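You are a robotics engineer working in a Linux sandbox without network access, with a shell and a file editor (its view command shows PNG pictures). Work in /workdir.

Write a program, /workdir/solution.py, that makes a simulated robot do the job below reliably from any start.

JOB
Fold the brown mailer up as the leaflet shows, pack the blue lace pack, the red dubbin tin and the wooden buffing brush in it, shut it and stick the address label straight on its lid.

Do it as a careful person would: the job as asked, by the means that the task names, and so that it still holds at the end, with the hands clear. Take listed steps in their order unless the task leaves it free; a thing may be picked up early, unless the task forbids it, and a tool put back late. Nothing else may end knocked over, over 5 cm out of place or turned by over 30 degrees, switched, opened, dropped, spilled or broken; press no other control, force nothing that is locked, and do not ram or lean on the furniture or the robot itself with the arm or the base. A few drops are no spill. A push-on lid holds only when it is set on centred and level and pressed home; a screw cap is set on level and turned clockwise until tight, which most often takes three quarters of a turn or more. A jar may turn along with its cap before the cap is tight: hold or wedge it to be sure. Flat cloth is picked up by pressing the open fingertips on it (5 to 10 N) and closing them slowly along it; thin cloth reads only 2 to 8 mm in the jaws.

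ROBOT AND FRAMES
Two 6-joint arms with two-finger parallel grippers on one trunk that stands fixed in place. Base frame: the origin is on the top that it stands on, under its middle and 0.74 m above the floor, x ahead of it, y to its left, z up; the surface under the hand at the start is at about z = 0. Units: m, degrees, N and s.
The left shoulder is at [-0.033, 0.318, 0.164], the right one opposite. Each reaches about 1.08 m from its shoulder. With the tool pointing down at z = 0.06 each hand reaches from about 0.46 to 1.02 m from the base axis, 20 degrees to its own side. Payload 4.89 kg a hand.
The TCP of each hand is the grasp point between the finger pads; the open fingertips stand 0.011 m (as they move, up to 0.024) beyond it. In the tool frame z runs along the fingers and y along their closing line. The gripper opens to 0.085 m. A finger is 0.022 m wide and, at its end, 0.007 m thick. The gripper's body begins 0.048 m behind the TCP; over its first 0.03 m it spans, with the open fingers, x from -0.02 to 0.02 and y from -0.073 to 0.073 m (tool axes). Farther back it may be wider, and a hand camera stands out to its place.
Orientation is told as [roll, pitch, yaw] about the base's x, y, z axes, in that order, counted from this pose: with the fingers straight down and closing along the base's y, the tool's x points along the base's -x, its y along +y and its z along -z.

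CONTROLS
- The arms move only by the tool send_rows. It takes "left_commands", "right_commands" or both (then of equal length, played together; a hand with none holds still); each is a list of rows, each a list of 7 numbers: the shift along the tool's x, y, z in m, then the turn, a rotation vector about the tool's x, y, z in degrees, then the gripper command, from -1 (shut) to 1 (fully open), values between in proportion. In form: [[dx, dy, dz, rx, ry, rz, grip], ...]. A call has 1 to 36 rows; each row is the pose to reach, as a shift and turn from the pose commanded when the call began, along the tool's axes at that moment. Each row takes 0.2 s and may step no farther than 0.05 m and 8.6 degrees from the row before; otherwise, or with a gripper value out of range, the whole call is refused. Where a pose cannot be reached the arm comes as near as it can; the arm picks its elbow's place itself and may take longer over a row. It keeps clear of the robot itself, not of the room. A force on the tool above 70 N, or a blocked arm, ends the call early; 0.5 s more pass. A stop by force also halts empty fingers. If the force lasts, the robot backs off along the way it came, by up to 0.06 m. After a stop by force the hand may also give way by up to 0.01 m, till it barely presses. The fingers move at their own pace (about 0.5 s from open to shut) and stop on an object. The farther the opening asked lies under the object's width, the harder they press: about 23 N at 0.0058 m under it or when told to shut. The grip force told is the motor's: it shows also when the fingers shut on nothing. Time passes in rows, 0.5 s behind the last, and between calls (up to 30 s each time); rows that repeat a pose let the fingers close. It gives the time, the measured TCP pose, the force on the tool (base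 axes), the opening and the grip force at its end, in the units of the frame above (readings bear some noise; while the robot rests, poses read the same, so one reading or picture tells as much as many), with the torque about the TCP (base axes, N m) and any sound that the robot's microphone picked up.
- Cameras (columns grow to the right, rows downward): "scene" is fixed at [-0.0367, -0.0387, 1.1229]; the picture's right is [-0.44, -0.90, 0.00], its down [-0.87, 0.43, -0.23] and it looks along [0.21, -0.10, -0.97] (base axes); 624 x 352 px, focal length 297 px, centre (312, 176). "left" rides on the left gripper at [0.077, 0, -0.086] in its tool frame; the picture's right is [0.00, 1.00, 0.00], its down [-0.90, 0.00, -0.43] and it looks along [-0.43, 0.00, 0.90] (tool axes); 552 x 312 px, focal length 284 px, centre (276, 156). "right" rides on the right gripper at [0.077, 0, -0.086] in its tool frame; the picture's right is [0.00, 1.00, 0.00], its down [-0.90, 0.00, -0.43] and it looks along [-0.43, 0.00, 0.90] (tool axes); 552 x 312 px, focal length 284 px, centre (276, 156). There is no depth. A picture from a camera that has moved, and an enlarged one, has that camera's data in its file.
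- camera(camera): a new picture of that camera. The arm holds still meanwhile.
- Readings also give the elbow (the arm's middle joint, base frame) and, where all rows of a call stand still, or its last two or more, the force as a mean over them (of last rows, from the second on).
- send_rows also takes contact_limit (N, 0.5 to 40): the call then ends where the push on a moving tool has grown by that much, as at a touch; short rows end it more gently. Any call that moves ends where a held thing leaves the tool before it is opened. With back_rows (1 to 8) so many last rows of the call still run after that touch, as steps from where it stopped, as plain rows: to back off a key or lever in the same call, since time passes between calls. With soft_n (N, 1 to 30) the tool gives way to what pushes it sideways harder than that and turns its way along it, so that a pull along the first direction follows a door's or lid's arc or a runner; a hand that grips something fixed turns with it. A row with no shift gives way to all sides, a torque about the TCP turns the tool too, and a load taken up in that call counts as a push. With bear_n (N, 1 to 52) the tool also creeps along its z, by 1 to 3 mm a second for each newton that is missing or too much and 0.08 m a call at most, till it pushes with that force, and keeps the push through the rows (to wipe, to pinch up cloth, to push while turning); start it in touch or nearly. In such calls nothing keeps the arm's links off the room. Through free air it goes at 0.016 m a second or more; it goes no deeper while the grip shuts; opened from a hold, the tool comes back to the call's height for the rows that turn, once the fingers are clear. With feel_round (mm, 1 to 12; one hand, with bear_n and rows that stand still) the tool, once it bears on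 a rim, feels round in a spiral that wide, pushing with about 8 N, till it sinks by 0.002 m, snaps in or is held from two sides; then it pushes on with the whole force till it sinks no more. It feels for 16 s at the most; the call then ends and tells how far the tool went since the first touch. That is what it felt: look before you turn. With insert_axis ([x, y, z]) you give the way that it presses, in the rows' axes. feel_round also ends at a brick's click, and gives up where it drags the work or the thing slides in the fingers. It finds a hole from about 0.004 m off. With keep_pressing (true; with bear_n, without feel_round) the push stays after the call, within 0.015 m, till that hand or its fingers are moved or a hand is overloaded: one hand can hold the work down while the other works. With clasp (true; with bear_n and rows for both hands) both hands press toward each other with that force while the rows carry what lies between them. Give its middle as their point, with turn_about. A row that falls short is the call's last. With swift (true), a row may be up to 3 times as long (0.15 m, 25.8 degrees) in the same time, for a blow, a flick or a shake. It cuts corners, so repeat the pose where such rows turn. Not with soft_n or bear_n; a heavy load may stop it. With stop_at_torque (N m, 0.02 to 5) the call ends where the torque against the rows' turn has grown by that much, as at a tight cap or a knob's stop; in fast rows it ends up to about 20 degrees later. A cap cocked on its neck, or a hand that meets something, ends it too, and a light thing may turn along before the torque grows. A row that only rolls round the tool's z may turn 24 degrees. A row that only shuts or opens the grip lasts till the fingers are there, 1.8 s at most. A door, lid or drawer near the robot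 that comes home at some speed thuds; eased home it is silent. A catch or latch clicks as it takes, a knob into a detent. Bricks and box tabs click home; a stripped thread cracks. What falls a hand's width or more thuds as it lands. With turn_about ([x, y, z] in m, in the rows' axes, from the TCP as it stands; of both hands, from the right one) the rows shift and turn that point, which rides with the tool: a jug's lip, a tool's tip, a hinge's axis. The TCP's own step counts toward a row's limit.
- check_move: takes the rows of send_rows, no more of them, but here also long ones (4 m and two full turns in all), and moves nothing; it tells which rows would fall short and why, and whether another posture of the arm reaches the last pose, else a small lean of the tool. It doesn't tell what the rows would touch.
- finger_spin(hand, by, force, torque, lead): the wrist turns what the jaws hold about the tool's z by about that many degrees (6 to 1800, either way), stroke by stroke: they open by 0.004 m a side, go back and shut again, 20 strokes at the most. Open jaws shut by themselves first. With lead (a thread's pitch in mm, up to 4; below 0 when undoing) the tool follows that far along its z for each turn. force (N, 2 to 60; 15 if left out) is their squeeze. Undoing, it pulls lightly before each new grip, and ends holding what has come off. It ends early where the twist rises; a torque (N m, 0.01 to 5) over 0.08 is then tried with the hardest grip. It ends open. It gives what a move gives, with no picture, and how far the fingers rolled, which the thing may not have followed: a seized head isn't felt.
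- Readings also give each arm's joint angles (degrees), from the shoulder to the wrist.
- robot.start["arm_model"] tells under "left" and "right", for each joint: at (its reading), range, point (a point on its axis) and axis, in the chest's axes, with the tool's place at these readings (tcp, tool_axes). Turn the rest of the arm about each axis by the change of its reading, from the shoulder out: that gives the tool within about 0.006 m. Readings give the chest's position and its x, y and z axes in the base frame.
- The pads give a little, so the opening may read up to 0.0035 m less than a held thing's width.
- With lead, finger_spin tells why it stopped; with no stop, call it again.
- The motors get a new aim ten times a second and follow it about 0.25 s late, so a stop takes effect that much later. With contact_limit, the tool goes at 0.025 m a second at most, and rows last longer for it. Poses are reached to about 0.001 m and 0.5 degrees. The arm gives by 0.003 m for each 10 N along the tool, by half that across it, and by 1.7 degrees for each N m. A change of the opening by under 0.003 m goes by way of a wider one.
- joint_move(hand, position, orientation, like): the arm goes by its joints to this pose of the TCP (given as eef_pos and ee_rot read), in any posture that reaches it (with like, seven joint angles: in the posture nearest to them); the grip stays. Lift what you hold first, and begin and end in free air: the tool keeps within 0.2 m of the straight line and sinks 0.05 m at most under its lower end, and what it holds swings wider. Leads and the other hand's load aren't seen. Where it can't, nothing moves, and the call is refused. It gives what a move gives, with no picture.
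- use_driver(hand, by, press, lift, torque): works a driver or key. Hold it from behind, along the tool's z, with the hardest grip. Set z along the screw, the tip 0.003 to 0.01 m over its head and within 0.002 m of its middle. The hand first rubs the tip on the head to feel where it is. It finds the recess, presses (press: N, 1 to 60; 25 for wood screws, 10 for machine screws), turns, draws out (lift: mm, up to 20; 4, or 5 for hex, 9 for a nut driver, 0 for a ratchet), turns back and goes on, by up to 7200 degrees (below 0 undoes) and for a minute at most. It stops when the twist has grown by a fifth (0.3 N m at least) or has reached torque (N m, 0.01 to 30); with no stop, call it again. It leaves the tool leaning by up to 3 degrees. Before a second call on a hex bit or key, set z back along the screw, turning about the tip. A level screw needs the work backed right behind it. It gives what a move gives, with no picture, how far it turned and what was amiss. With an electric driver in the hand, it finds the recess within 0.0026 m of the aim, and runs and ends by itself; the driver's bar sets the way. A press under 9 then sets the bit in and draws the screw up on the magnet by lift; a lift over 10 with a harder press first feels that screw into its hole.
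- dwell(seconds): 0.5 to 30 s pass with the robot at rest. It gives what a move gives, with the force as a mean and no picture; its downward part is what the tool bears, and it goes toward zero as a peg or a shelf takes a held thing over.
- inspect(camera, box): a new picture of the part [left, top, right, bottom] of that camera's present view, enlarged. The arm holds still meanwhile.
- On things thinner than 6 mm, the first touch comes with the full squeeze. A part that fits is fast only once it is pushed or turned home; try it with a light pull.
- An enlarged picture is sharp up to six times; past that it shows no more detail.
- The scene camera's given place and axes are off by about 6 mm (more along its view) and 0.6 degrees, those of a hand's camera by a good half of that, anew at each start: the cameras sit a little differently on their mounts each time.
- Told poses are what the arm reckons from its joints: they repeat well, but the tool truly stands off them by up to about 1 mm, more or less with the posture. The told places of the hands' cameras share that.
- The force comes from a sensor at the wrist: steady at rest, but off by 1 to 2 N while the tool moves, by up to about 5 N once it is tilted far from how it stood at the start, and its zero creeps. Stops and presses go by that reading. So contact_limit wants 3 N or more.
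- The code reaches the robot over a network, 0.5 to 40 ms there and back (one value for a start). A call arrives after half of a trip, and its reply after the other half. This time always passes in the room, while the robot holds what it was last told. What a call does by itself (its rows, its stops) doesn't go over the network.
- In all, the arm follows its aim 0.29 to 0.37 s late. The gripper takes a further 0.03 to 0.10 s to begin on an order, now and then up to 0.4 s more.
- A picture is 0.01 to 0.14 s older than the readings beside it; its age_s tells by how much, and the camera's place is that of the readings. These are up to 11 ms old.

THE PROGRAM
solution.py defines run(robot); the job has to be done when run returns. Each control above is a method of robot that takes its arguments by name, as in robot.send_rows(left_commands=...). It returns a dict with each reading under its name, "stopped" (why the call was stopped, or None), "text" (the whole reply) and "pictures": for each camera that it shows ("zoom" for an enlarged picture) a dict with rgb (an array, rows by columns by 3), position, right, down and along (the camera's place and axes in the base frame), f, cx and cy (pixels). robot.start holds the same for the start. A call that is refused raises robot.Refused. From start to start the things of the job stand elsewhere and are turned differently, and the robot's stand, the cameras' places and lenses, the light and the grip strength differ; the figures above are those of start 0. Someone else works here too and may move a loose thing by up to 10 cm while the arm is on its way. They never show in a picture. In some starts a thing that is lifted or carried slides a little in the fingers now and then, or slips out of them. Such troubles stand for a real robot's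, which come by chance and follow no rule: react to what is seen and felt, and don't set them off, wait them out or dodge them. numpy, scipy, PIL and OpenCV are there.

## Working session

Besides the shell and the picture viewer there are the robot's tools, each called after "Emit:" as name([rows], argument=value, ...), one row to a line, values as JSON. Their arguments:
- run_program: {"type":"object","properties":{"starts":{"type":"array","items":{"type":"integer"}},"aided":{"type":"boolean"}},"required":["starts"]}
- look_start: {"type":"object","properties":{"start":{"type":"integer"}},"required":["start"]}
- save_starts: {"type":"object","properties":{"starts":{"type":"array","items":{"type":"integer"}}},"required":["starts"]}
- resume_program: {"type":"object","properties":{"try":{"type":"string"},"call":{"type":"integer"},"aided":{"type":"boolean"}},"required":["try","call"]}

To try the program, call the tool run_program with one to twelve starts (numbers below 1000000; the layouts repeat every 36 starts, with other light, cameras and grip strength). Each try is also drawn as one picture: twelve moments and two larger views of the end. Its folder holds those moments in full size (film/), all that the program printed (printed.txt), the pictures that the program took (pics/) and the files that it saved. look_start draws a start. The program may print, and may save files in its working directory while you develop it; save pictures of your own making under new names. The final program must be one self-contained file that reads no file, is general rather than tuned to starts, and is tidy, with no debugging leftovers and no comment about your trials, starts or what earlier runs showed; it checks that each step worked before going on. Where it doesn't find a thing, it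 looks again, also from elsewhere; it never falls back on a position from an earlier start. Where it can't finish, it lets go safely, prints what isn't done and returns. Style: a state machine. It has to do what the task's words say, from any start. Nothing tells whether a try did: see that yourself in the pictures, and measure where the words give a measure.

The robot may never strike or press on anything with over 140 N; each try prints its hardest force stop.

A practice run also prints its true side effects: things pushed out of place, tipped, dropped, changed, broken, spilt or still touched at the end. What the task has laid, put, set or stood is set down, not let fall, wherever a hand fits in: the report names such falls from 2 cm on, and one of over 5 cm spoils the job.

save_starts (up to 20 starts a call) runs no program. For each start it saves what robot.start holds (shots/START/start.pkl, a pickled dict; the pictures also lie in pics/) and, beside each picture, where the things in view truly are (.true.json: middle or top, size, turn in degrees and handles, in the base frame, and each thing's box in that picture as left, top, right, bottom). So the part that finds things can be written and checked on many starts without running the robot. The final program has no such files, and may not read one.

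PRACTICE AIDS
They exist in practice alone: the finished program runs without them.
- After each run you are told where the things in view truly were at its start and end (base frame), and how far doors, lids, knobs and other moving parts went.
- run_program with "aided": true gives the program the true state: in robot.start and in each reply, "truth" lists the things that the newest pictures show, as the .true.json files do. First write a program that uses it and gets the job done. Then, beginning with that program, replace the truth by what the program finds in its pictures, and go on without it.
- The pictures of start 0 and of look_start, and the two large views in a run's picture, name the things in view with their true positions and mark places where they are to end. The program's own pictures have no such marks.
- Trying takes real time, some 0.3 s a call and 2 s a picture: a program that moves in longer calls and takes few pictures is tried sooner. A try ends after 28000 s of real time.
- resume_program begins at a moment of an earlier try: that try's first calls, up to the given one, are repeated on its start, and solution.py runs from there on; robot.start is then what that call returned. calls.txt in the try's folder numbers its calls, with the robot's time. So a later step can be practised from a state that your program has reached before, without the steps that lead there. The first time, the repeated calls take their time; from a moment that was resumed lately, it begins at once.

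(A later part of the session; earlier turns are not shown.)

```bash
cd /workdir && cat src/d_plan.py
```

```text
# --------------------------------------------------------------------------
# Planning
# --------------------------------------------------------------------------

TIGHT, ROOMY = 6.0, 30.0  # the least clearance taken, and one beyond which more is no better
MAST = [Box(np.eye(4), (-48, -48, 0), (48, 48, 70)), Box(np.eye(4), (-95, -32, 65), (85, 32, 118)),
        Box(pose((0, 0, 100), rot(Y, -9.6)), (-22, -22, 0), (22, 22, 1000))]
CEILING, FOOT_RADIUS, SHOULDER_SWEEP = 820.0, 70.0, 225.0


class Room:
    """What is known of the things on the table."""

    def __init__(self):
        self.mailer, self.folds = None, {}
        self.goods, self.label = {}, None
        self.blocks = {}  # name: Box
        self.table = np.zeros((2, 2))  # its lowest and highest x and y
        self.walls = np.zeros((2, 2))  # the same for the space that the arms may use
        self.headroom = 0.0  # the hands keep above this while the table is not known

    def card(self):
        return [] if self.mailer is None else mailer_boxes(self.mailer, [self.folds])

    def wall_distance(self, points):
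        x, y = points[..., 0], points[..., 1]
        (x0, y0), (x1, y1) = np.float32(self.walls)
        return np.minimum(np.minimum(x - x0, x1 - x), np.minimum(y - y0, y1 - y))

    def arm_gap(self, balls, ignore=()):
        """An arm's distance from itself, the walls, the table and all that stands on it but the mailer."""
        boxes = MAST + [box for name, box in self.blocks.items() if name not in ignore]
        gaps = np.minimum(box_distance(boxes, balls), self.wall_distance(balls))
        heights = balls[..., LINKS, 2]
        gaps[..., LINKS] = np.minimum(gaps[..., LINKS], np.minimum(heights, CEILING - heights))
        if self.headroom:
            gaps[..., WRIST_ON] = np.minimum(gaps[..., WRIST_ON], balls[..., WRIST_ON, 2] - self.headroom)
        return np.nan_to_num(np.minimum(own_gap(balls), (gaps - ARM_RADII)[..., MOVING].min(-1)), nan=-np.inf)

    def travel_gap(self, hand, q, gap, other, boxes, load=None):
        """The clearance of an arm on its way, with a load (balls in the tool's frame, radius)."""
        T, balls = arm_shape(hand, q, gap)
        moving, radii = balls[..., MOVING, :], ARM_RADII[MOVING]
        clear = np.minimum(self.arm_gap(balls), arms_gap(balls, other))
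        clear = np.minimum(clear, np.minimum(box_gap(boxes, moving, radii), (moving[..., 2] - radii).min(-1)))
        if load is not None:
            held, radii = np.float32(apply(T, load[0])), np.full(len(load[0]), load[1])
            boxes = boxes + MAST + list(self.blocks.values())
            for each in (box_gap(boxes, held, radii), ball_gap(held, radii, other, ARM_RADII),
                         ball_gap(held, radii, balls[..., :19, :], ARM_RADII[:19]), (held[..., 2] - radii).min(-1)):
                clear = np.minimum(clear, each)
        return clear

    def on_table(self, frames, points, margin):
        places = apply(frames, points)[..., :2]
        return ((places > self.table[0] + margin) & (places < self.table[1] - margin)).all((-1, -2))

    def mailer_gap(self, frames, rim):
        """For the mailer at each of these frames: its clearance, and how much of
        it lies flat in the slit under the robot's feet."""
        points = np.float32(apply(frames, rim))
        feet = np.minimum(np.hypot(points[..., 0] - SHOULDER[0], np.abs(points[..., 1]) + SHOULDER[1]) - FOOT_RADIUS,
                          box_distance(MAST, points))
        gap = np.minimum(box_distance(self.blocks.values(), points), self.wall_distance(points)).min(-1)
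        raised = rim[:, 2] > 2 * CARD
        if raised.any():
            gap = np.minimum(gap, feet[..., raised].min(-1))
        steady = self.on_table(frames, rim.mean(0)[None], 45) & self.on_table(frames, np.zeros((1, 3)), 15)
        return np.where(steady, gap, -np.inf), (feet <= 5).mean(-1)


def swings_freely(hand, frames, rim):
    """Whether an arm's shoulder can swing past the mailer, at each of these frames."""
    tall = apply(frames, rim[rim[:, 2] > 95])[..., :2]
    return (norm(tall - SWUNG_AWAY[hand][0, :2]) > SHOULDER_SWEEP).all(-1)


def stroke_balls(room, hand, frames, keys, boxes=(), ignore=()):
    """An arm's balls along keys, given in each of these frames, and its least clearance.
    The blocks `boxes`, given in the same frame as the keys, count for all but the gripper."""
    balls = np.zeros((len(frames), len(keys), len(ARM), 3), np.float32)
    clear = np.full(len(frames), -np.inf)
    if not len(frames):
        return balls, clear
    q = joints(hand, frames[:, None] @ np.array([T for T, _ in keys]))
    reached = np.isfinite(q).all((1, 2)) & (np.abs(np.diff(q, axis=1)) < 100).all((1, 2))
    if reached.any():
        balls[reached] = shape = arm_shape(hand, q[reached], np.array([gap for _, gap in keys]))[1]
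        local = apply(np.float32(inv(frames[reached]))[:, None], shape[..., LINKS, :])
        clear[reached] = np.minimum(room.arm_gap(shape, ignore), box_gap(boxes, local, ARM_RADII[LINKS])).min(1)
    return balls, clear


def thinned(keys):
    """The keys that differ enough from the one before to be worth checking."""
    kept = keys[:1]
    for T, gap in keys[1:]:
        if norm(apply(T, [(0, 0, 0), (80, 0, -HAND)]) - apply(kept[-1][0], [(0, 0, 0), (80, 0, -HAND)])).max() > 35:
            kept.append((T, gap))
    return kept + keys[-1:]


def cramp(clear, least):
    """The cost of a small clearance, in mm of dragging."""
    return np.where(clear >= least, 12 * np.maximum(ROOMY - np.maximum(clear, least), 0), np.inf)


class Way:
    """A step with the hands chosen for it and their strokes."""

    def __init__(self, step, hand, work, helps):
        self.step, self.hand, self.helper, self.work, self.helps = step, hand, OTHER[hand], work, helps
        self.legs = work.legs


def rate_work(room, step, hand, work, frames, least):
    """The working arm's balls and its clearance, for the mailer at each frame."""
    balls, clear = stroke_balls(room, hand, frames, thinned(work.keys()), step.before)
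    for (leg, k), boxes in step.moments.items():
        fits = clear >= least
        clear[fits] = np.minimum(clear[fits], stroke_balls(room, hand, frames[fits], [work.legs[leg][k]], boxes)[1])
    fits = clear >= least
    if work.fetch:
        fetching = stroke_balls(room, hand, np.eye(4)[None], work.fetch.keys())[0]
        local = apply(inv(frames[fits])[:, None], fetching[..., WRIST_ON, :])
        clear[fits] = np.minimum(clear[fits], box_gap(step.before, local, ARM_RADII[WRIST_ON]).min(1))
    if not step.helps:
        clear[fits] = np.minimum(clear[fits], arms_gap(balls[fits], SWUNG_AWAY[OTHER[hand]]).min(1))
    return balls, clear


def rate_step(room, steps, frames, least, limit=np.inf):
    """For the mailer at each frame: the cost of the best way among these steps, and that way."""
    best, ways = np.zeros(len(frames)) + limit, [None] * len(frames)
    for step in steps:
        gaps, buried = zip(*(room.mailer_gap(frames, rim) for rim in step.rims))
        place_cost = step.cost + cramp(np.min(gaps, 0), least) / 2 + 1500 * np.max(buried, 0)
        for hand in HANDS:
            place_cost[~swings_freely(hand, frames, step.rims[-1])] += 100 if step.helps else np.inf
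        for hand in HANDS:
            works = [work for work in step.work if hand in work.hands]
            index = np.flatnonzero((place_cost < best) & bool(works))
            floor, holds = place_cost[index], {}
            for job, (strokes, during) in step.helps.items():
                holds[job] = [stroke_balls(room, OTHER[hand], frames[index], thinned(stroke.keys()[:-2]),
                                           step.before if during else step.boxes) for stroke in strokes]
                for stroke, (_, clear) in zip(strokes, holds[job]):
                    clear[~room.on_table(frames[index], stroke.bears, 20)] = -np.inf
                floor = floor + cramp(np.max([clear for _, clear in holds[job]], 0), least)
            for work in works:
                rows = np.flatnonzero((floor + work.cost < best[index]) & room.on_table(frames[index], work.bears, 8))
                if not len(rows):
                    continue
                balls, clear = rate_work(room, step, hand, work, frames[index[rows]], least)
                cost, picks = place_cost[index[rows]] + work.cost + cramp(clear, least), {}
                for job, (strokes, during) in step.helps.items():
                    alive = np.flatnonzero(cost < best[index[rows]])
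                    near = stroke_balls(room, hand, frames[index[rows[alive]]], thinned(work.keys(during)))[0] \
                        if during else balls[alive]
                    costs = np.full((len(strokes), len(rows)), np.inf)
                    for k, (held, clear) in enumerate(holds[job]):
                        held, clear = held[rows[alive]], clear[rows[alive]]
                        fits = cramp(clear, least) + strokes[k].cost < costs[:, alive].min(0)
                        for working, moment in ((near, -1), (near if during else near[:, [0, -1]], 0)):
                            clear[fits] = np.minimum(clear[fits], arms_gap(working[fits], held[fits, moment, None]).min(1))
                            fits &= clear >= least
                        costs[k, alive[fits]] = cramp(clear[fits], least) + strokes[k].cost
                    cost, picks[job] = cost + costs.min(0), [strokes[k] for k in costs.argmin(0)]
                for k in np.flatnonzero(cost < best[index[rows]]):
                    best[index[rows[k]]] = cost[k]
                    ways[index[rows[k]]] = Way(step, hand, work, {job: picks[job][k] for job in picks})
    return np.where([way is None for way in ways], np.inf, best), ways


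def rate_fetch(room, hand, stroke, ignore):
    """The cost of a stroke, given in the base frame, on a thing that stays where it is."""
    balls, clear = stroke_balls(room, hand, np.eye(4)[None], stroke.keys(), ignore=ignore)
    return float(cramp(min(clear[0], arms_gap(balls, SWUNG_AWAY[OTHER[hand]]).min()), TIGHT)) + stroke.cost


def folding_steps(room, folds):
    """The steps that may come next on the way from the blank to the open box."""
    if "front wall" not in folds:
        return front_wall_steps(folds)
    if "back wall" not in folds:
        return lid_lifting_steps(folds)
    if folds["back wall"] < 60:
        return back_wall_steps(folds)
    return [step for side in SIDES if f"{side} inner wall" not in folds for step in side_steps(folds, side)]


def packing_steps(room, folds):
    """The step that packs the next of the goods."""
    for name in GOODS:
        if name not in folds:
            picks = [stroke.changed(room.goods[name]) for stroke in goods_picks(name)]
            fetches = [min(((pick, hand, rate_fetch(room, hand, pick, ("board", name))) for pick in picks),
                           key=lambda fetch: fetch[2]) for hand in HANDS]
            return [Step("pack", folds, [goods_placing(name).after(*fetch) for fetch in fetches], {END: {name: True}})]
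    return []


def label_steps(room, folds):
    """The label may be taken by either free corner, and read from the front or else from the back."""
    steps = []
    for s in (1, -1):
        options = []
        for hand, aside, camera, bend in itertools.product(HANDS, (0, 30, -25, 60), (90, -90), (12, 35)):
            peel = label_peel(aside, camera, bend).on_side(s).changed(room.label)
            options.append((rate_fetch(room, hand, peel, ("label", "feeder")), hand, peel, aside, camera))
        for turn in (0, 180):
            goal = lying(*LABEL_AT[:2], turn, LABEL_AT[2])
            lays = [label_lay(aside, camera).on_side(s).changed(goal).after(peel, hand, cost)
                    for cost, hand, peel, aside, camera in sorted(options, key=lambda option: option[0])[:6]]
            steps.append(Step("label", folds, lays, {END: {"label": True}}, 4 * turn,
                              hold=(label_holds(s, goal), ("free", "leave"))))
    return steps


def closing_steps(room, folds):
    """The steps that may come next on the way from the packed box to the labelled parcel."""
    wings = [step for side in SIDES if f"{side} lid wing" not in folds for step in wing_steps(folds, side)]
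    if wings or "lid" not in folds:
        return wings or shutting_steps(folds)
    if "label" not in folds:
        return label_steps(room, folds)
    return [] if "smoothing" in folds else smoothing_steps(folds)


def in_parts(function, frames, size=1500):
    return np.concatenate([function(frames[k:k + size]) for k in range(0, len(frames), size)], -1)


class DragMap:
    """What it costs to drag the mailer, folded so far, to each cell of a grid of places and turns.
    It sets out from where it lies, or from any cell at the cost that `sources` gives."""

    CELL = np.array([20.0, 20.0, 12.0])
    WEIGHT = np.array([0.5, 0.5, 1.25])
    NEW_GRIP = 120.0

    def __init__(self, room, folds, sources=None):
        self.room, self.grips = room, list(itertools.product(HANDS, drag_grips(folds)))
        self.boxes, self.rim = standing_boxes([folds]), mailer_rim(folds)
        here = spot_of(room.mailer)
        low, high = np.minimum(here[:2], (100, -450)) - 60, np.maximum(here[:2], (room.table[1, 0] - 80, 450)) + 60
        first = np.append(np.floor((low - here[:2]) / self.CELL[:2]), 0).astype(int)
        shape = (*np.ceil((high - low) / self.CELL[:2]).astype(int) + 1, round(360 / self.CELL[2]))
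        cells = np.indices(shape).reshape(3, -1).T
        self.spots, count = here + (cells + first) * self.CELL, len(cells)
        if sources is None:
            sources = np.where((cells == -first).all(1), 1.0, np.inf)
        starts = np.flatnonzero(np.isfinite(sources))
        gap, buried = in_parts(lambda f: np.array(room.mailer_gap(f, self.rim)), lying(*self.spots.T))
        free = gap >= np.clip(gap[starts].min() - 1, 0, TIGHT + 4)
        free[starts] = True
        toll = 1 + 6 * buried + np.clip(ROOMY - gap, 0, ROOMY) / 5
        held = np.zeros((len(self.grips), count), bool)
        held[:, free] = [in_parts(lambda f: self.grip_fits(grip, f), lying(*self.spots[free].T)) for grip in self.grips]

        # Layer 0 of the graph is the mailer let go of; each grip has a layer above it.
        self.root = (len(self.grips) + 1) * count
        number = np.full(np.add(shape, (1, 1, 0)), -1)
        number[tuple(cells.T)] = np.arange(count)
        layer, cell = np.nonzero(held)
        edges = [(np.full(len(starts), self.root), starts, sources[starts]),
                 (cell, (layer + 1) * count + cell, np.full(len(cell), self.NEW_GRIP / 2))]
        unsure = np.array([1.6 if "on" in stroke.legs else 1.0 for _, stroke in self.grips])
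        moves = list(itertools.product((-1, 0, 1), (-1, 0, 1), (0,) if "lid" in folds else (-1, 0, 1)))
        for move in moves[:len(moves) // 2]:
            beside = number[tuple(((cells + move) % number.shape).T)]
            layer, cell = np.nonzero(held & held[:, beside] & (beside >= 0))
            length = norm(move * self.CELL * self.WEIGHT) * unsure[layer] * (toll[cell] + toll[beside[cell]]) / 2
            edges.append(((layer + 1) * count + cell, (layer + 1) * count + beside[cell], length))
        a, b, length = map(np.concatenate, zip(*edges))
        cost, self.before = dijkstra(sparse.csr_matrix((length, (a, b)), (self.root + 1,) * 2), False, self.root, True)
        self.cost = cost[:count]

    def grip_fits(self, grip, frames):
        hand, stroke = grip
        balls, clear = stroke_balls(self.room, hand, frames, stroke.legs["come"][-1:], self.boxes)
        fits = (clear > 12) & self.room.on_table(frames, stroke.bears, 35) & swings_freely(OTHER[hand], frames, self.rim)
        fits[fits] = arms_gap(balls[fits], SWUNG_AWAY[OTHER[hand]]).min(1) > 12
        return fits

    def trail(self, goal):
        nodes = [goal]
        while self.before[nodes[-1]] != self.root:
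            nodes.append(self.before[nodes[-1]])
        return nodes[::-1]

    def hauls(self, goal):
        """The way to a cell as a list of (hand, stroke, frames of the mailer)."""
        hauls = []
        for layer, group in itertools.groupby(self.trail(goal), lambda node: node // len(self.spots)):
            if layer:
                spots = self.spots[np.array(list(group)) % len(self.spots)]
                spots[:, 2] = np.unwrap(spots[:, 2], period=360)
                spots[1:-1] = (spots[:-2] + 2 * spots[1:-1] + spots[2:]) / 4
                hauls.append((*self.grips[layer - 1], lying(*spots.T)))
        return hauls

    def rate(self, steps, slack=0.0, best=np.inf):
        """The cost of dragging to each cell and doing one of the steps there, and the ways.
        Cells that cost more than the best one by over `slack` are left out."""
        costs, ways = np.full(len(self.cost), np.inf), np.empty(len(self.cost), object)
        order = np.argsort(self.cost)
        for k in range(0, len(order), 500):
            cells = order[k:k + 500][self.cost[order[k:k + 500]] < best + slack]
            if not len(cells):
                break
            costs[cells], ways[cells] = rate_step(self.room, steps, lying(*self.spots[cells].T), TIGHT + 4,
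                                                  best + slack - self.cost[cells])
            costs[cells] += self.cost[cells]
            best = min(best, costs[cells].min())
        return costs, ways


def spot_distance(a, b):
    return norm(wrap(a - b, np.array([1e9, 1e9, 360])) * (1, 1, 2.5))


def plan_ahead(room, next_steps, folds, slack, sources=None):
    """Finds places for all the steps of a stage, so that none leads into a dead end.
    Returns the cell set out from and a list of (a step's result, its spot), or None."""
    groups = [list(group) for _, group in itertools.groupby(next_steps(room, folds), lambda step: step.result)]
    if not groups:
        return sources.argmin(), []
    drags = DragMap(room, folds, sources)
    options = []
    for steps in groups:
        best = min((costs.min() for costs, _ in options), default=np.inf)
        options.append((drags.rate(steps, slack, best)[0], steps[0].result))
    for costs, result in sorted(options, key=lambda option: option[0].min()):
        found = np.isfinite(costs.min()) and plan_ahead(room, next_steps, {**folds, **result}, slack, costs)
        if found:
            return drags.trail(found[0])[0], [(result, drags.spots[found[0]])] + found[1]
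    return None


def plan_step(room, steps, content, aim=None):
    """Returns the hauls that bring the mailer to where one of the steps can be done, near the
    spot `aim`, and the way to do it there. It stays where it is if that costs under `content`."""
    def detour(spots):
        return 0 if aim is None else 10 * np.maximum(spot_distance(spots, aim) - 15, 0)

    (best,), (way,) = rate_step(room, steps, room.mailer[None], TIGHT)
    best += detour(spot_of(room.mailer))
    if best < content:
        return [], way
    drags = DragMap(room, room.folds)
    drags.cost += detour(drags.spots)
    costs, ways = drags.rate(steps, best=best)
    if costs.min() < best:
        return drags.hauls(costs.argmin()), ways[costs.argmin()]
    if way is None:
        raise Trouble("there is no room for the hands")
    return [], way


def joint_line(a, b):
    return np.linspace(a, b, int((np.abs(b - a) / (2, 2, 2, 4, 4, 7)).max()) + 2)


def find_route(gap_at, start, goal, berth):
    """Joint angles from start to goal that keep clear, or None. Two trees are grown toward each other."""
    ends = np.array([start, goal])
    end_gaps = gap_at(ends)
    scale = np.array([1, 1, 1, 0.6, 0.6, 0.25])

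    def clear_part(a, b):
        line = joint_line(a, b)
        wanted = np.minimum((end_gaps - 2 + berth / 44 * norm((line[:, None] - ends) * scale)).min(1), berth)
        return line[:np.argmin(np.append(gap_at(line) >= wanted, False))]

    def joined(a, b):
        return len(clear_part(a, b)) == len(joint_line(a, b))

    def grow(tree, target):
        branch = min(tree, key=lambda each: norm((each[-1] - target) * scale))
        part = clear_part(branch[-1], target)
        if len(part) > 1:
            tree.append(branch + [part[-1]])
        return len(part) > 1

    chance = np.random.default_rng(0)
    trees = [[start]], [[goal]]
    for attempt in range(250):
        if joined(trees[0][-1][-1], trees[1][-1][-1]):
            break
        spread = min(10 + attempt / 2, 50) * chance.normal(size=6)
        target = np.clip(start + chance.uniform() * (goal - start) + spread - (0, 10, 5, 0, 0, 0), *JOINT_RANGE.T)
        if grow(trees[attempt % 2], target):
            grow(trees[1 - attempt % 2], trees[attempt % 2][-1][-1])
    else:
        return None
    corners = trees[0][-1] + trees[1][-1][::-1]
    route = np.vstack([joint_line(a, b) for a, b in zip(corners, corners[1:])])
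    for _ in range(60 * (len(corners) > 2)):
        i, j = np.sort(chance.integers(len(route), size=2))
        if joined(route[i], route[j]):
            route = np.vstack([route[:i], joint_line(route[i], route[j]), route[j + 1:]])
    return route
```

```bash
cd /workdir && cat src/e_rig.py src/f_eyes.py src/g_job.py
```

```text
# --------------------------------------------------------------------------
# Moving the hands
# --------------------------------------------------------------------------

GIVE = 0.3  # mm that the arm yields for each newton along the tool


class Rig:
    """The robot, moved through keys (pose, finger gap) in the base frame."""

    def __init__(self, robot, room):
        self.robot, self.room, self.reading = robot, room, robot.start
        self.aim = {hand: self.at(hand) for hand in HANDS}
        self.gap = {hand: min(self.opening(hand), OPEN) for hand in HANDS}
        self.heard = ""

    def at(self, hand):
        axes = Rotation.from_euler("xyz", self.reading[f"{hand}_ee_rot"], degrees=True).as_matrix() @ DOWN
        return pose(1000 * np.array(self.reading[f"{hand}_eef_pos"]), axes)

    def opening(self, hand):
        return 1000 * self.reading[f"{hand}_finger_gap"]

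    def force(self, hand):
        return np.array(self.reading[f"{hand}_contact_force"])

    def balls(self, hand):
        return arm_shape(hand, joints(hand, self.aim[hand]), self.gap[hand])[1]

    def send(self, rows, **options):
        """Plays rows {hand: keys}. Returns whether an asked-for touch ended them."""
        done = 0
        while done < max(map(len, rows.values())):
            commands = {f"{hand}_commands": self.commands(hand, keys[done:done + 36]) for hand, keys in rows.items()}
            self.reading = self.robot.send_rows(**commands, **options)
            self.heard += self.reading.get("heard", "")
            stopped = self.reading["stopped"] or next(
                (text for name, text in self.reading.items() if "out of reach" in name), None)
            if not stopped:
                done += 36
                continue
            idle = {hand: [(self.aim[hand], self.gap[hand])] for hand in HANDS if hand not in rows}
            self.aim.update({hand: self.at(hand) for hand in HANDS})
            if "as was asked" in stopped:
                return True
            if "left the tool" not in stopped:
                raise Trouble(f"the arm stopped: {stopped}")
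            # Card that springs off the fingers ends a call too: go on from there.
            if any(norm(keys[0][0][:3, 3] - self.aim[hand][:3, 3]) > 2 for hand, keys in idle.items()):
                self.move(idle, 60)
            done += int(re.search(r"\d+|$", stopped)[0] or 36) - 1
            rest = {hand: keys[min(done, len(keys) - 1):] for hand, keys in rows.items()}
            self.gap.update({hand: keys[0][1] for hand, keys in rest.items()})
            return self.move(rest, 245, **options)
        return False

    def commands(self, hand, keys):
        start, rows = self.aim[hand], []
        for T, gap in keys:
            if abs(gap - self.gap[hand]) > 3.2 or gap == 0:
                self.gap[hand] = gap
            row = (*(inv(start) @ T)[:3, 3] / 1000, *turn_between(start, T), 2 * self.gap[hand] / OPEN - 1)
            rows.append([float(value) for value in row])
            self.aim[hand] = T
        return rows

    def move(self, ways, speed=100.0, settle=0, **options):
        """Moves the hands together through their keys {hand: keys}, at up to speed mm/s."""
        rows = {hand: [(self.aim[hand], self.gap[hand])] for hand in ways}
        for keys in zip(*ways.values()):
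            pairs = [(rows[hand][-1], end) for hand, end in zip(ways, keys)]
            need = max(max(norm(B[:3, 3] - A[:3, 3]) / (0.2 * speed), norm(turn_between(A, B)) / 8.2)
                       for (A, _), (B, _) in pairs)
            count = max(1, int(np.ceil(need - 1e-6)))
            for hand, ((A, a), (B, b)) in zip(ways, pairs):
                rows[hand] += [(blend(A, B, u), a + u * (b - a)) for u in np.arange(1, count + 1) / count]
        return self.send({hand: keys[1:] + keys[-1:] * settle for hand, keys in rows.items()}, **options)

    def nudge(self, hand, shift, speed=30.0, **options):
        return self.move({hand: [(shifted(self.aim[hand], shift), self.gap[hand])]}, speed, **options)

    def fingers(self, hand, gap):
        self.move({hand: [(self.aim[hand], gap)]}, settle=1)

    def dwell(self, seconds):
        self.reading = self.robot.dwell(seconds=seconds)

    def routes(self, moves, load, berth):
        """The routes for moves (hand, joint angles, gap) made one after the other, or None."""
        boxes = self.room.card()
        arms = {hand: (joints(hand, self.aim[hand], 8), self.gap[hand]) for hand in HANDS}
        legs = []
        for hand, q, gap in moves:
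            other = arm_shape(OTHER[hand], *arms[OTHER[hand]])[1]
            if arms_gap(arm_shape(hand, q, gap)[1], other) < -5:
                return None
            legs.append((hand, arms[hand][0], q, max(gap, arms[hand][1]), other))
            arms[hand] = q, gap
        routes = []
        for hand, start, end, gap, other in legs:
            routes.append(find_route(lambda q: self.room.travel_gap(hand, q, gap, other, boxes, load), start, end, berth))
            if routes[-1] is None:
                return None
        return routes

    def follow(self, hand, route, gap):
        poses = arm_shape(hand, route, gap)[0]
        kept = [0]
        for k in range(1, len(poses) - 1):
            A, B = poses[kept[-1]], poses[k + 1]
            if norm(B[:3, 3] - A[:3, 3]) > 96 or norm(turn_between(A, B)) > 16.4 or \
                    np.abs(route[k + 1] - route[kept[-1]])[:5].max() > 14:
                kept.append(k)
        if np.ptp(route, axis=0).max() > 0.01 or gap != self.gap[hand]:
            self.move({hand: [(poses[k], gap) for k in kept[1:] + [-1]]}, 240)

    def rests(self, hand, balls):
        """Postures in which an arm keeps clear of the other one's balls, the nearest first."""
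        now = joints(hand, self.aim[hand], 8)
        postures = np.vstack([now, RESTS + now * (0, 0, 0, 0, 0, 1)])
        boxes = self.room.card()
        clear = self.room.travel_gap(hand, postures[:, None], self.gap[hand], balls, boxes).min(1)
        clear[0] = clear[0] if self.aim[hand][2, 3] > 330 else -np.inf
        cost = cramp(clear, 0) + np.abs(postures - now).max(1)
        return [(hand, postures[k], self.gap[hand]) for k in np.argsort(cost) if np.isfinite(cost[k])]

    def travel(self, strokes, **options):
        if not self.try_travel(strokes, **options):
            raise Trouble("the arms find no clear way")

    def try_travel(self, strokes, load=None, alone=False):
        """Takes hands through free air to the first of their keys {hand: keys}.
        Unless one is to move alone, a hand without keys gets out of their way."""
        goals = {hand: (hand, joints(hand, keys[0][0], 4), keys[0][1]) for hand, keys in strokes.items()}
        if np.isnan([q for _, q, _ in goals.values()]).any():
            return False
        orders = list(itertools.permutations(goals.values())) if alone or len(goals) == 2 else []
        for hand in () if alone else goals:
            last = [goals[OTHER[hand]]] if len(goals) == 2 else []
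            for rest in self.rests(OTHER[hand], key_balls(hand, strokes[hand]))[:4]:
                orders.append([rest, goals[hand], *last])
                orders += [[aside, rest, goals[hand], *last] for aside in self.rests(hand, arm_shape(*rest)[1][None])[:1]]
        for berth, moves in itertools.product((22, 11, 5), orders):
            routes = self.routes(moves, load, berth)
            if routes:
                for (hand, _, gap), route in zip(moves, routes):
                    self.follow(hand, route, gap)
                return True
        return False

    def press(self, hand, on, force):
        """Presses the fingertips down with about this force on what is expected at the key `on`."""
        free = self.force(hand)[2]
        self.move({hand: [(shifted(on[0], -GIVE * force * Z), on[1])]}, 30, settle=1)
        for _ in range(3):
            missing = force - (self.force(hand)[2] - free)
            if abs(missing) < 1.5 + 0.15 * force:
                return
            self.nudge(hand, -GIVE * missing * Z, settle=1)
        raise Trouble("the fingers do not bear where they should")


# --------------------------------------------------------------------------
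# Looking
# --------------------------------------------------------------------------

def camera_pose(picture):
    return pose(1000 * np.array(picture["position"]), np.transpose([picture[k] for k in ("right", "down", "along")]))


def hidden(eye, points, balls, radii):
    """Which points a set of balls hides from the eye."""
    rays, balls = points - eye, balls - eye
    reach = norm(rays)[:, None]
    along = np.clip(rays @ balls.T / reach, 0, reach)
    return (norm(balls) ** 2 - 2 * along * (rays @ balls.T / reach) + along ** 2 < radii ** 2).any(1)


MAST_BALLS = np.vstack([apply(MAST[2].frame, np.linspace(-500, 500, 41)[:, None] * Z),
                        [(0, 0, 25), (-55, 0, 90), (0, 0, 90), (55, 0, 90)]])
MAST_RADII = np.array([24] * 41 + [54, 44, 38, 38])
BESIDE_LENS = np.array([place.get("x", 0) <= 0 for _, place in ARM])


class Looker:
    """Takes pictures, and takes a hand's camera to where it sees a place."""

    def __init__(self, rig, room):
        self.rig, self.room = rig, room
        self.mounts = {hand: inv(rig.at(hand)) @ camera_pose(rig.reading["pictures"][hand]) for hand in HANDS}

    def obstacles(self, camera, arms):
        """The robot's balls and their radii, as they stand in a camera's way."""
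        kept = {hand: BESIDE_LENS | (hand != camera) for hand in HANDS}
        return (np.vstack([MAST_BALLS] + [arms[hand][kept[hand]] for hand in HANDS]),
                np.concatenate([MAST_RADII] + [ARM_RADII[kept[hand]] for hand in HANDS]))

    def go_and_see(self, points, distance, hands=HANDS, unlike=()):
        """Takes a camera to a clear view of the points that is unlike those from these
        camera poses. Returns its hand, or None where no hand gets there."""
        rig, middle, options = self.rig, points.mean(0), []
        for hand in hands:
            poses, costs = [], []
            for camera, lean, share in itertools.product(range(0, 360, 20), (-25, -12, 0, 15), (1, 0.8, 1.25)):
                T = tool((0, 0, 0), camera, lean, camera)
                poses.append(shifted(T, middle - apply(T @ self.mounts[hand], share * distance * Z)))
                costs.append(2 * abs(lean + 15) + 300 * abs(share - 1))
            q = joints(hand, np.array(poses))
            other = rig.balls(OTHER[hand])
            for T, angles, cost in zip(poses, q, costs):
                if np.isfinite(angles).all():
                    balls, eye = arm_shape(hand, angles, OPEN)[1], T @ self.mounts[hand]
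                    covered = hidden(eye[:3, 3], points, *self.obstacles(hand, {hand: balls, OTHER[hand]: other}))
                    cost += 600 * covered.mean() + 150 * (arms_gap(balls, other) < TIGHT)
                    cost += np.abs(angles - joints(hand, rig.aim[hand], 8)).max() / 2
                    cost += sum(5 * max(80 - norm(turn_between(eye, before)), 0) for before in unlike)
                    options.append((cost, hand, T, angles))
        tries = 0
        for _, hand, T, angles in sorted(options, key=lambda option: option[0]):
            if tries < 3 and self.room.travel_gap(hand, angles, OPEN, FAR_OFF, self.room.card()) > 20:
                tries += 1
                if rig.try_travel({hand: [(T, OPEN)]}):
                    return hand
        return None


# --------------------------------------------------------------------------
# The job, as a state machine
# --------------------------------------------------------------------------

class Job:
    """Each state is a method that returns the next one:

    survey -> plan -> (drag -> plan) -> one of the steps -> verify -> plan ... -> finish

    A Trouble in any of them leads to recover, and from there to plan or to give_up."""

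    def __init__(self, robot):
        self.robot, self.room = robot, Room()
        self.rig = Rig(robot, self.room)
        self.eyes = Eyes(self.rig, self.room)
        self.itinerary, self.way, self.haul, self.hauls_made = [], None, None, 0
        self.steps = {"front wall": self.front_wall, "lift lid": self.lift_lid, "back wall": self.back_wall,
                      "side": self.side, "pack": self.pack, "wing": self.wing, "shut": self.shut,
                      "label": self.label, "smooth": self.smooth}

    def run(self):
        state = self.survey
        while state:
            try:
                state = state()
            except (Trouble, self.robot.Refused) as trouble:
                state = self.recover(trouble)

    # ---- Parts that the states share

    def placed(self, keys):
        return [(self.room.mailer @ T, gap) for T, gap in keys]

    def play(self, hand, keys, speed=80.0, **options):
        return self.rig.move({hand: self.placed(keys)}, speed, **options)

    def arrive(self, strokes, **options):
        self.rig.travel({hand: self.placed(stroke.keys()) for hand, stroke in strokes.items()}, **options)

    def check_in_place(self):
        before = spot_of(self.room.mailer)
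        self.eyes.find_mailer()
        if spot_distance(spot_of(self.room.mailer), before) > 12:
            raise Moved("the mailer has moved")

    def take_hold(self, hand, stroke, force=25.0):
        self.play(hand, stroke.legs["come"])
        if "on" in stroke.legs:
            self.rig.press(hand, self.placed(stroke.legs["on"])[0], force)
        else:
            self.rig.fingers(hand, 0)

    def let_go(self, hand, stroke):
        if "on" not in stroke.legs:
            self.rig.fingers(hand, stroke.legs["leave"][0][1])
        self.play(hand, stroke.legs["leave"], 150)

    def begin(self, job="hold", force=25.0):
        """Both hands come to the mailer and the helper takes hold. Returns the working hand and its legs."""
        way = self.way
        self.arrive({way.helper: way.helps[job], way.hand: way.work})
        self.check_in_place()
        self.take_hold(way.helper, way.helps[job], force)
        self.check_in_place()
        return way.hand, way.legs

    def end(self, job="hold"):
        self.let_go(self.way.helper, self.way.helps[job])
        return self.verify

    # ---- The states

    def survey(self):
        self.eyes.survey()
        return self.plan

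    def plan(self):
        room = self.room
        stage = next((steps for steps in (folding_steps, packing_steps, closing_steps) if steps(room, room.folds)), None)
        if stage is None:
            return self.finish
        self.eyes.find_mailer()
        if not self.itinerary:
            found = plan_ahead(room, stage, room.folds, 300) or plan_ahead(room, stage, room.folds, np.inf)
            self.itinerary = found[1] if found else [(None, None)]
        result, aim = self.itinerary[0]
        steps = [step for step in stage(room, room.folds) if result in (None, step.result)]
        hauls, self.way = plan_step(room, steps, 900 if self.hauls_made else 400, aim)
        if hauls:
            self.haul = hauls[0]
            return self.drag
        self.hauls_made = 0
        return self.steps[self.way.step.name]

    def drag(self):
        rig, (hand, stroke, frames) = self.rig, self.haul
        self.hauls_made += 1
        if self.hauls_made > 7:
            raise Trouble("the mailer does not come to where there is room")
        over, gap = stroke.keys()[0]
        rig.travel({hand: [(frame @ over, gap) for frame in frames]})
        self.check_in_place()
        self.take_hold(hand, stroke, 18)
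        held = inv(self.room.mailer) @ rig.aim[hand]
        rig.move({hand: [(frame @ held, rig.gap[hand]) for frame in frames[1:]]}, 90)
        self.room.mailer = frames[-1]
        self.let_go(hand, stroke)
        return self.plan

    def front_wall(self):
        rig, (hand, legs) = self.rig, self.begin(force=30)
        self.play(hand, legs["come"])
        on = self.placed(legs["on"])[0]
        rig.press(hand, on, 5)
        level = (rig.at(hand)[2, 3] - on[0][2, 3]) * Z
        for name, speed in (("lift", 12), ("fold", 50), ("leave", 100)):
            rig.move({hand: [(shifted(T, level), gap) for T, gap in self.placed(legs[name])]}, speed)
            if name == "fold":
                rig.dwell(4)
        return self.end()

    def lift_lid(self):
        (hand, legs), helper, helps = self.begin("tip"), self.way.helper, self.way.helps
        self.play(helper, helps["tip"].legs["tip"], 30)
        self.play(hand, legs["come"] + legs["rest"])
        self.play(helper, helps["tip"].legs["shut"], 30)
        self.let_go(helper, helps["tip"])
        self.arrive({helper: helps["floor"]}, alone=True)
        self.take_hold(helper, helps["floor"])
        self.play(hand, legs["lift"], 125)
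        self.rig.dwell(2)
        self.play(hand, legs["leave"], 150)
        return self.end("floor")

    def back_wall(self):
        hand, legs = self.begin()
        self.play(hand, legs["come"] + legs["fold"], 120)
        self.rig.dwell(4)
        self.play(hand, legs["leave"], 150)
        return self.end()

    def side(self):
        (hand, legs), helper, hold = self.begin(), self.way.helper, self.way.helps["hold"]
        self.play(hand, legs["come"] + legs.get("ears", []), 125)
        if "roll" not in legs:
            self.play(hand, legs["leave"], 150)
            return self.end()
        self.play(hand, legs["stand"] + legs["beside"], 130)
        self.play(helper, hold.legs["tip"], 30)
        self.play(hand, legs["under"], 125)
        self.play(helper, hold.legs["shut"], 30)
        self.play(hand, legs["lift"], 125)
        self.play(hand, legs["roll"], 40, settle=2)
        self.play(hand, legs["sink"], 40)
        self.latch(hand, legs["leave"])
        return self.end()

    def latch(self, hand, leave):
        """The fingers bring the tabs over their slots, and the palm presses them home."""
        rig = self.rig
        rig.heard = ""
        astride = self.placed(leave)[0][0]
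        for gap in (8.0, 7.0, 6.0):
            rig.fingers(hand, gap)
            rig.nudge(hand, -22 * Z, 20, settle=6)
            rig.move({hand: [(rig.at(hand), gap)]})
            rig.fingers(hand, 14)
            rig.move({hand: [(astride, 14)]})
            if "click" in rig.heard:
                break
        rig.fingers(hand, 35)
        self.play(hand, leave, 150)
        if "click" not in rig.heard:
            raise Trouble("the tabs did not click")

    def pack(self):
        rig, room, way = self.rig, self.room, self.way
        hand, legs, (name,) = way.hand, way.legs, way.step.result
        rig.travel({hand: way.work.fetch.keys() + self.placed(way.work.keys())})
        planned = room.goods[name]
        self.eyes.find_goods(name, hand)
        if spot_distance(spot_of(room.goods[name]), spot_of(planned)) > 20:
            raise Moved(f"the {name} has moved")
        pick = way.work.fetch.changed(room.goods[name] @ inv(planned)).legs
        rig.move({hand: pick["come"]}, 80)
        rig.fingers(hand, 0)
        rig.move({hand: pick["lift"]}, 80)
        width, length, height = GOODS[name]
        load = apply(inv(goods_grip(name)), [(0, y, height / 2) for y in np.linspace(-1, 1, 3) * (length - width) / 2]), 28
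        self.arrive({hand: way.work}, load=load, alone=True)
        self.eyes.find_mailer()
        self.play(hand, legs["come"], 70)
        self.play(hand, legs["down"], 25, contact_limit=8)
        rig.fingers(hand, width + 7)
        self.play(hand, legs["leave"][1:], 80)
        return self.verify

    def wing(self):
        hand, legs = self.begin()
        self.play(hand, legs["fold"], 70)
        self.rig.dwell(4)
        self.play(hand, legs["leave"], 100)
        return self.end()

    def shut(self):
        rig, (hand, legs) = self.rig, self.begin()
        self.play(hand, legs["take"], 120)
        rig.fingers(hand, 0)
        self.play(hand, legs["crease"], 40)
        rig.dwell(2)
        self.play(hand, legs["ease"], 60)
        rig.fingers(hand, 30)
        for name, speed in (("over", 120), ("guide", 45), ("close", 40)):
            self.play(hand, legs[name], speed)
        rig.dwell(4)
        self.play(hand, legs["leave"], 100)
        return self.end()

    def label(self):
        rig, room, way = self.rig, self.room, self.way
        hand, helper, legs, planned = way.hand, way.helper, way.legs, room.label
        self.eyes.find_label()
        if spot_distance(spot_of(room.label), spot_of(planned)) > 12:
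            raise Moved("the label has moved")
        peel = way.work.fetch.changed(room.label @ inv(planned))
        rig.travel({hand: peel.keys() + self.placed(way.work.keys())})
        self.eyes.find_label(hand)
        rig.move({hand: peel.legs["come"]}, 60)
        rig.fingers(hand, 0)
        rig.move({hand: peel.legs["peel"]}, 30)
        rig.move({hand: peel.legs["leave"]}, 80)
        load = apply(inv(peel.legs["come"][-1][0]) @ room.label, [(x, y, -10) for x in (-25, 25) for y in (-22, 22)]), 38
        self.arrive({hand: way.work}, load=load, alone=True)
        self.eyes.find_mailer()
        self.play(hand, legs["come"] + legs["lay"], 45, settle=2)
        self.arrive({helper: way.helps["hold"]}, alone=True)
        self.take_hold(helper, way.helps["hold"], 15)
        self.play(hand, legs["free"], 15)
        self.play(hand, legs["leave"], 25)
        return self.end()

    def smooth(self):
        rig, hand, legs = self.rig, self.way.hand, self.way.legs
        self.arrive({hand: self.way.work})
        self.check_in_place()
        for T, gap in self.placed(legs["dabs"]):
            rig.move({hand: [(shifted(T, 14 * Z), gap)]}, 60, settle=2)
            rig.press(hand, (T, gap), 12)
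            rig.move({hand: [(shifted(T, 14 * Z), gap)]})
        self.play(hand, legs["leave"])
        return self.verify

    def verify(self):
        self.room.folds.update(self.way.step.result)
        self.itinerary.pop(0)
        self.eyes.verify(self.way.step)
        return self.plan

    def finish(self):
        self.eyes.final()

    def recover(self, trouble):
        self.itinerary = []
        return self.plan if isinstance(trouble, Moved) else None
```

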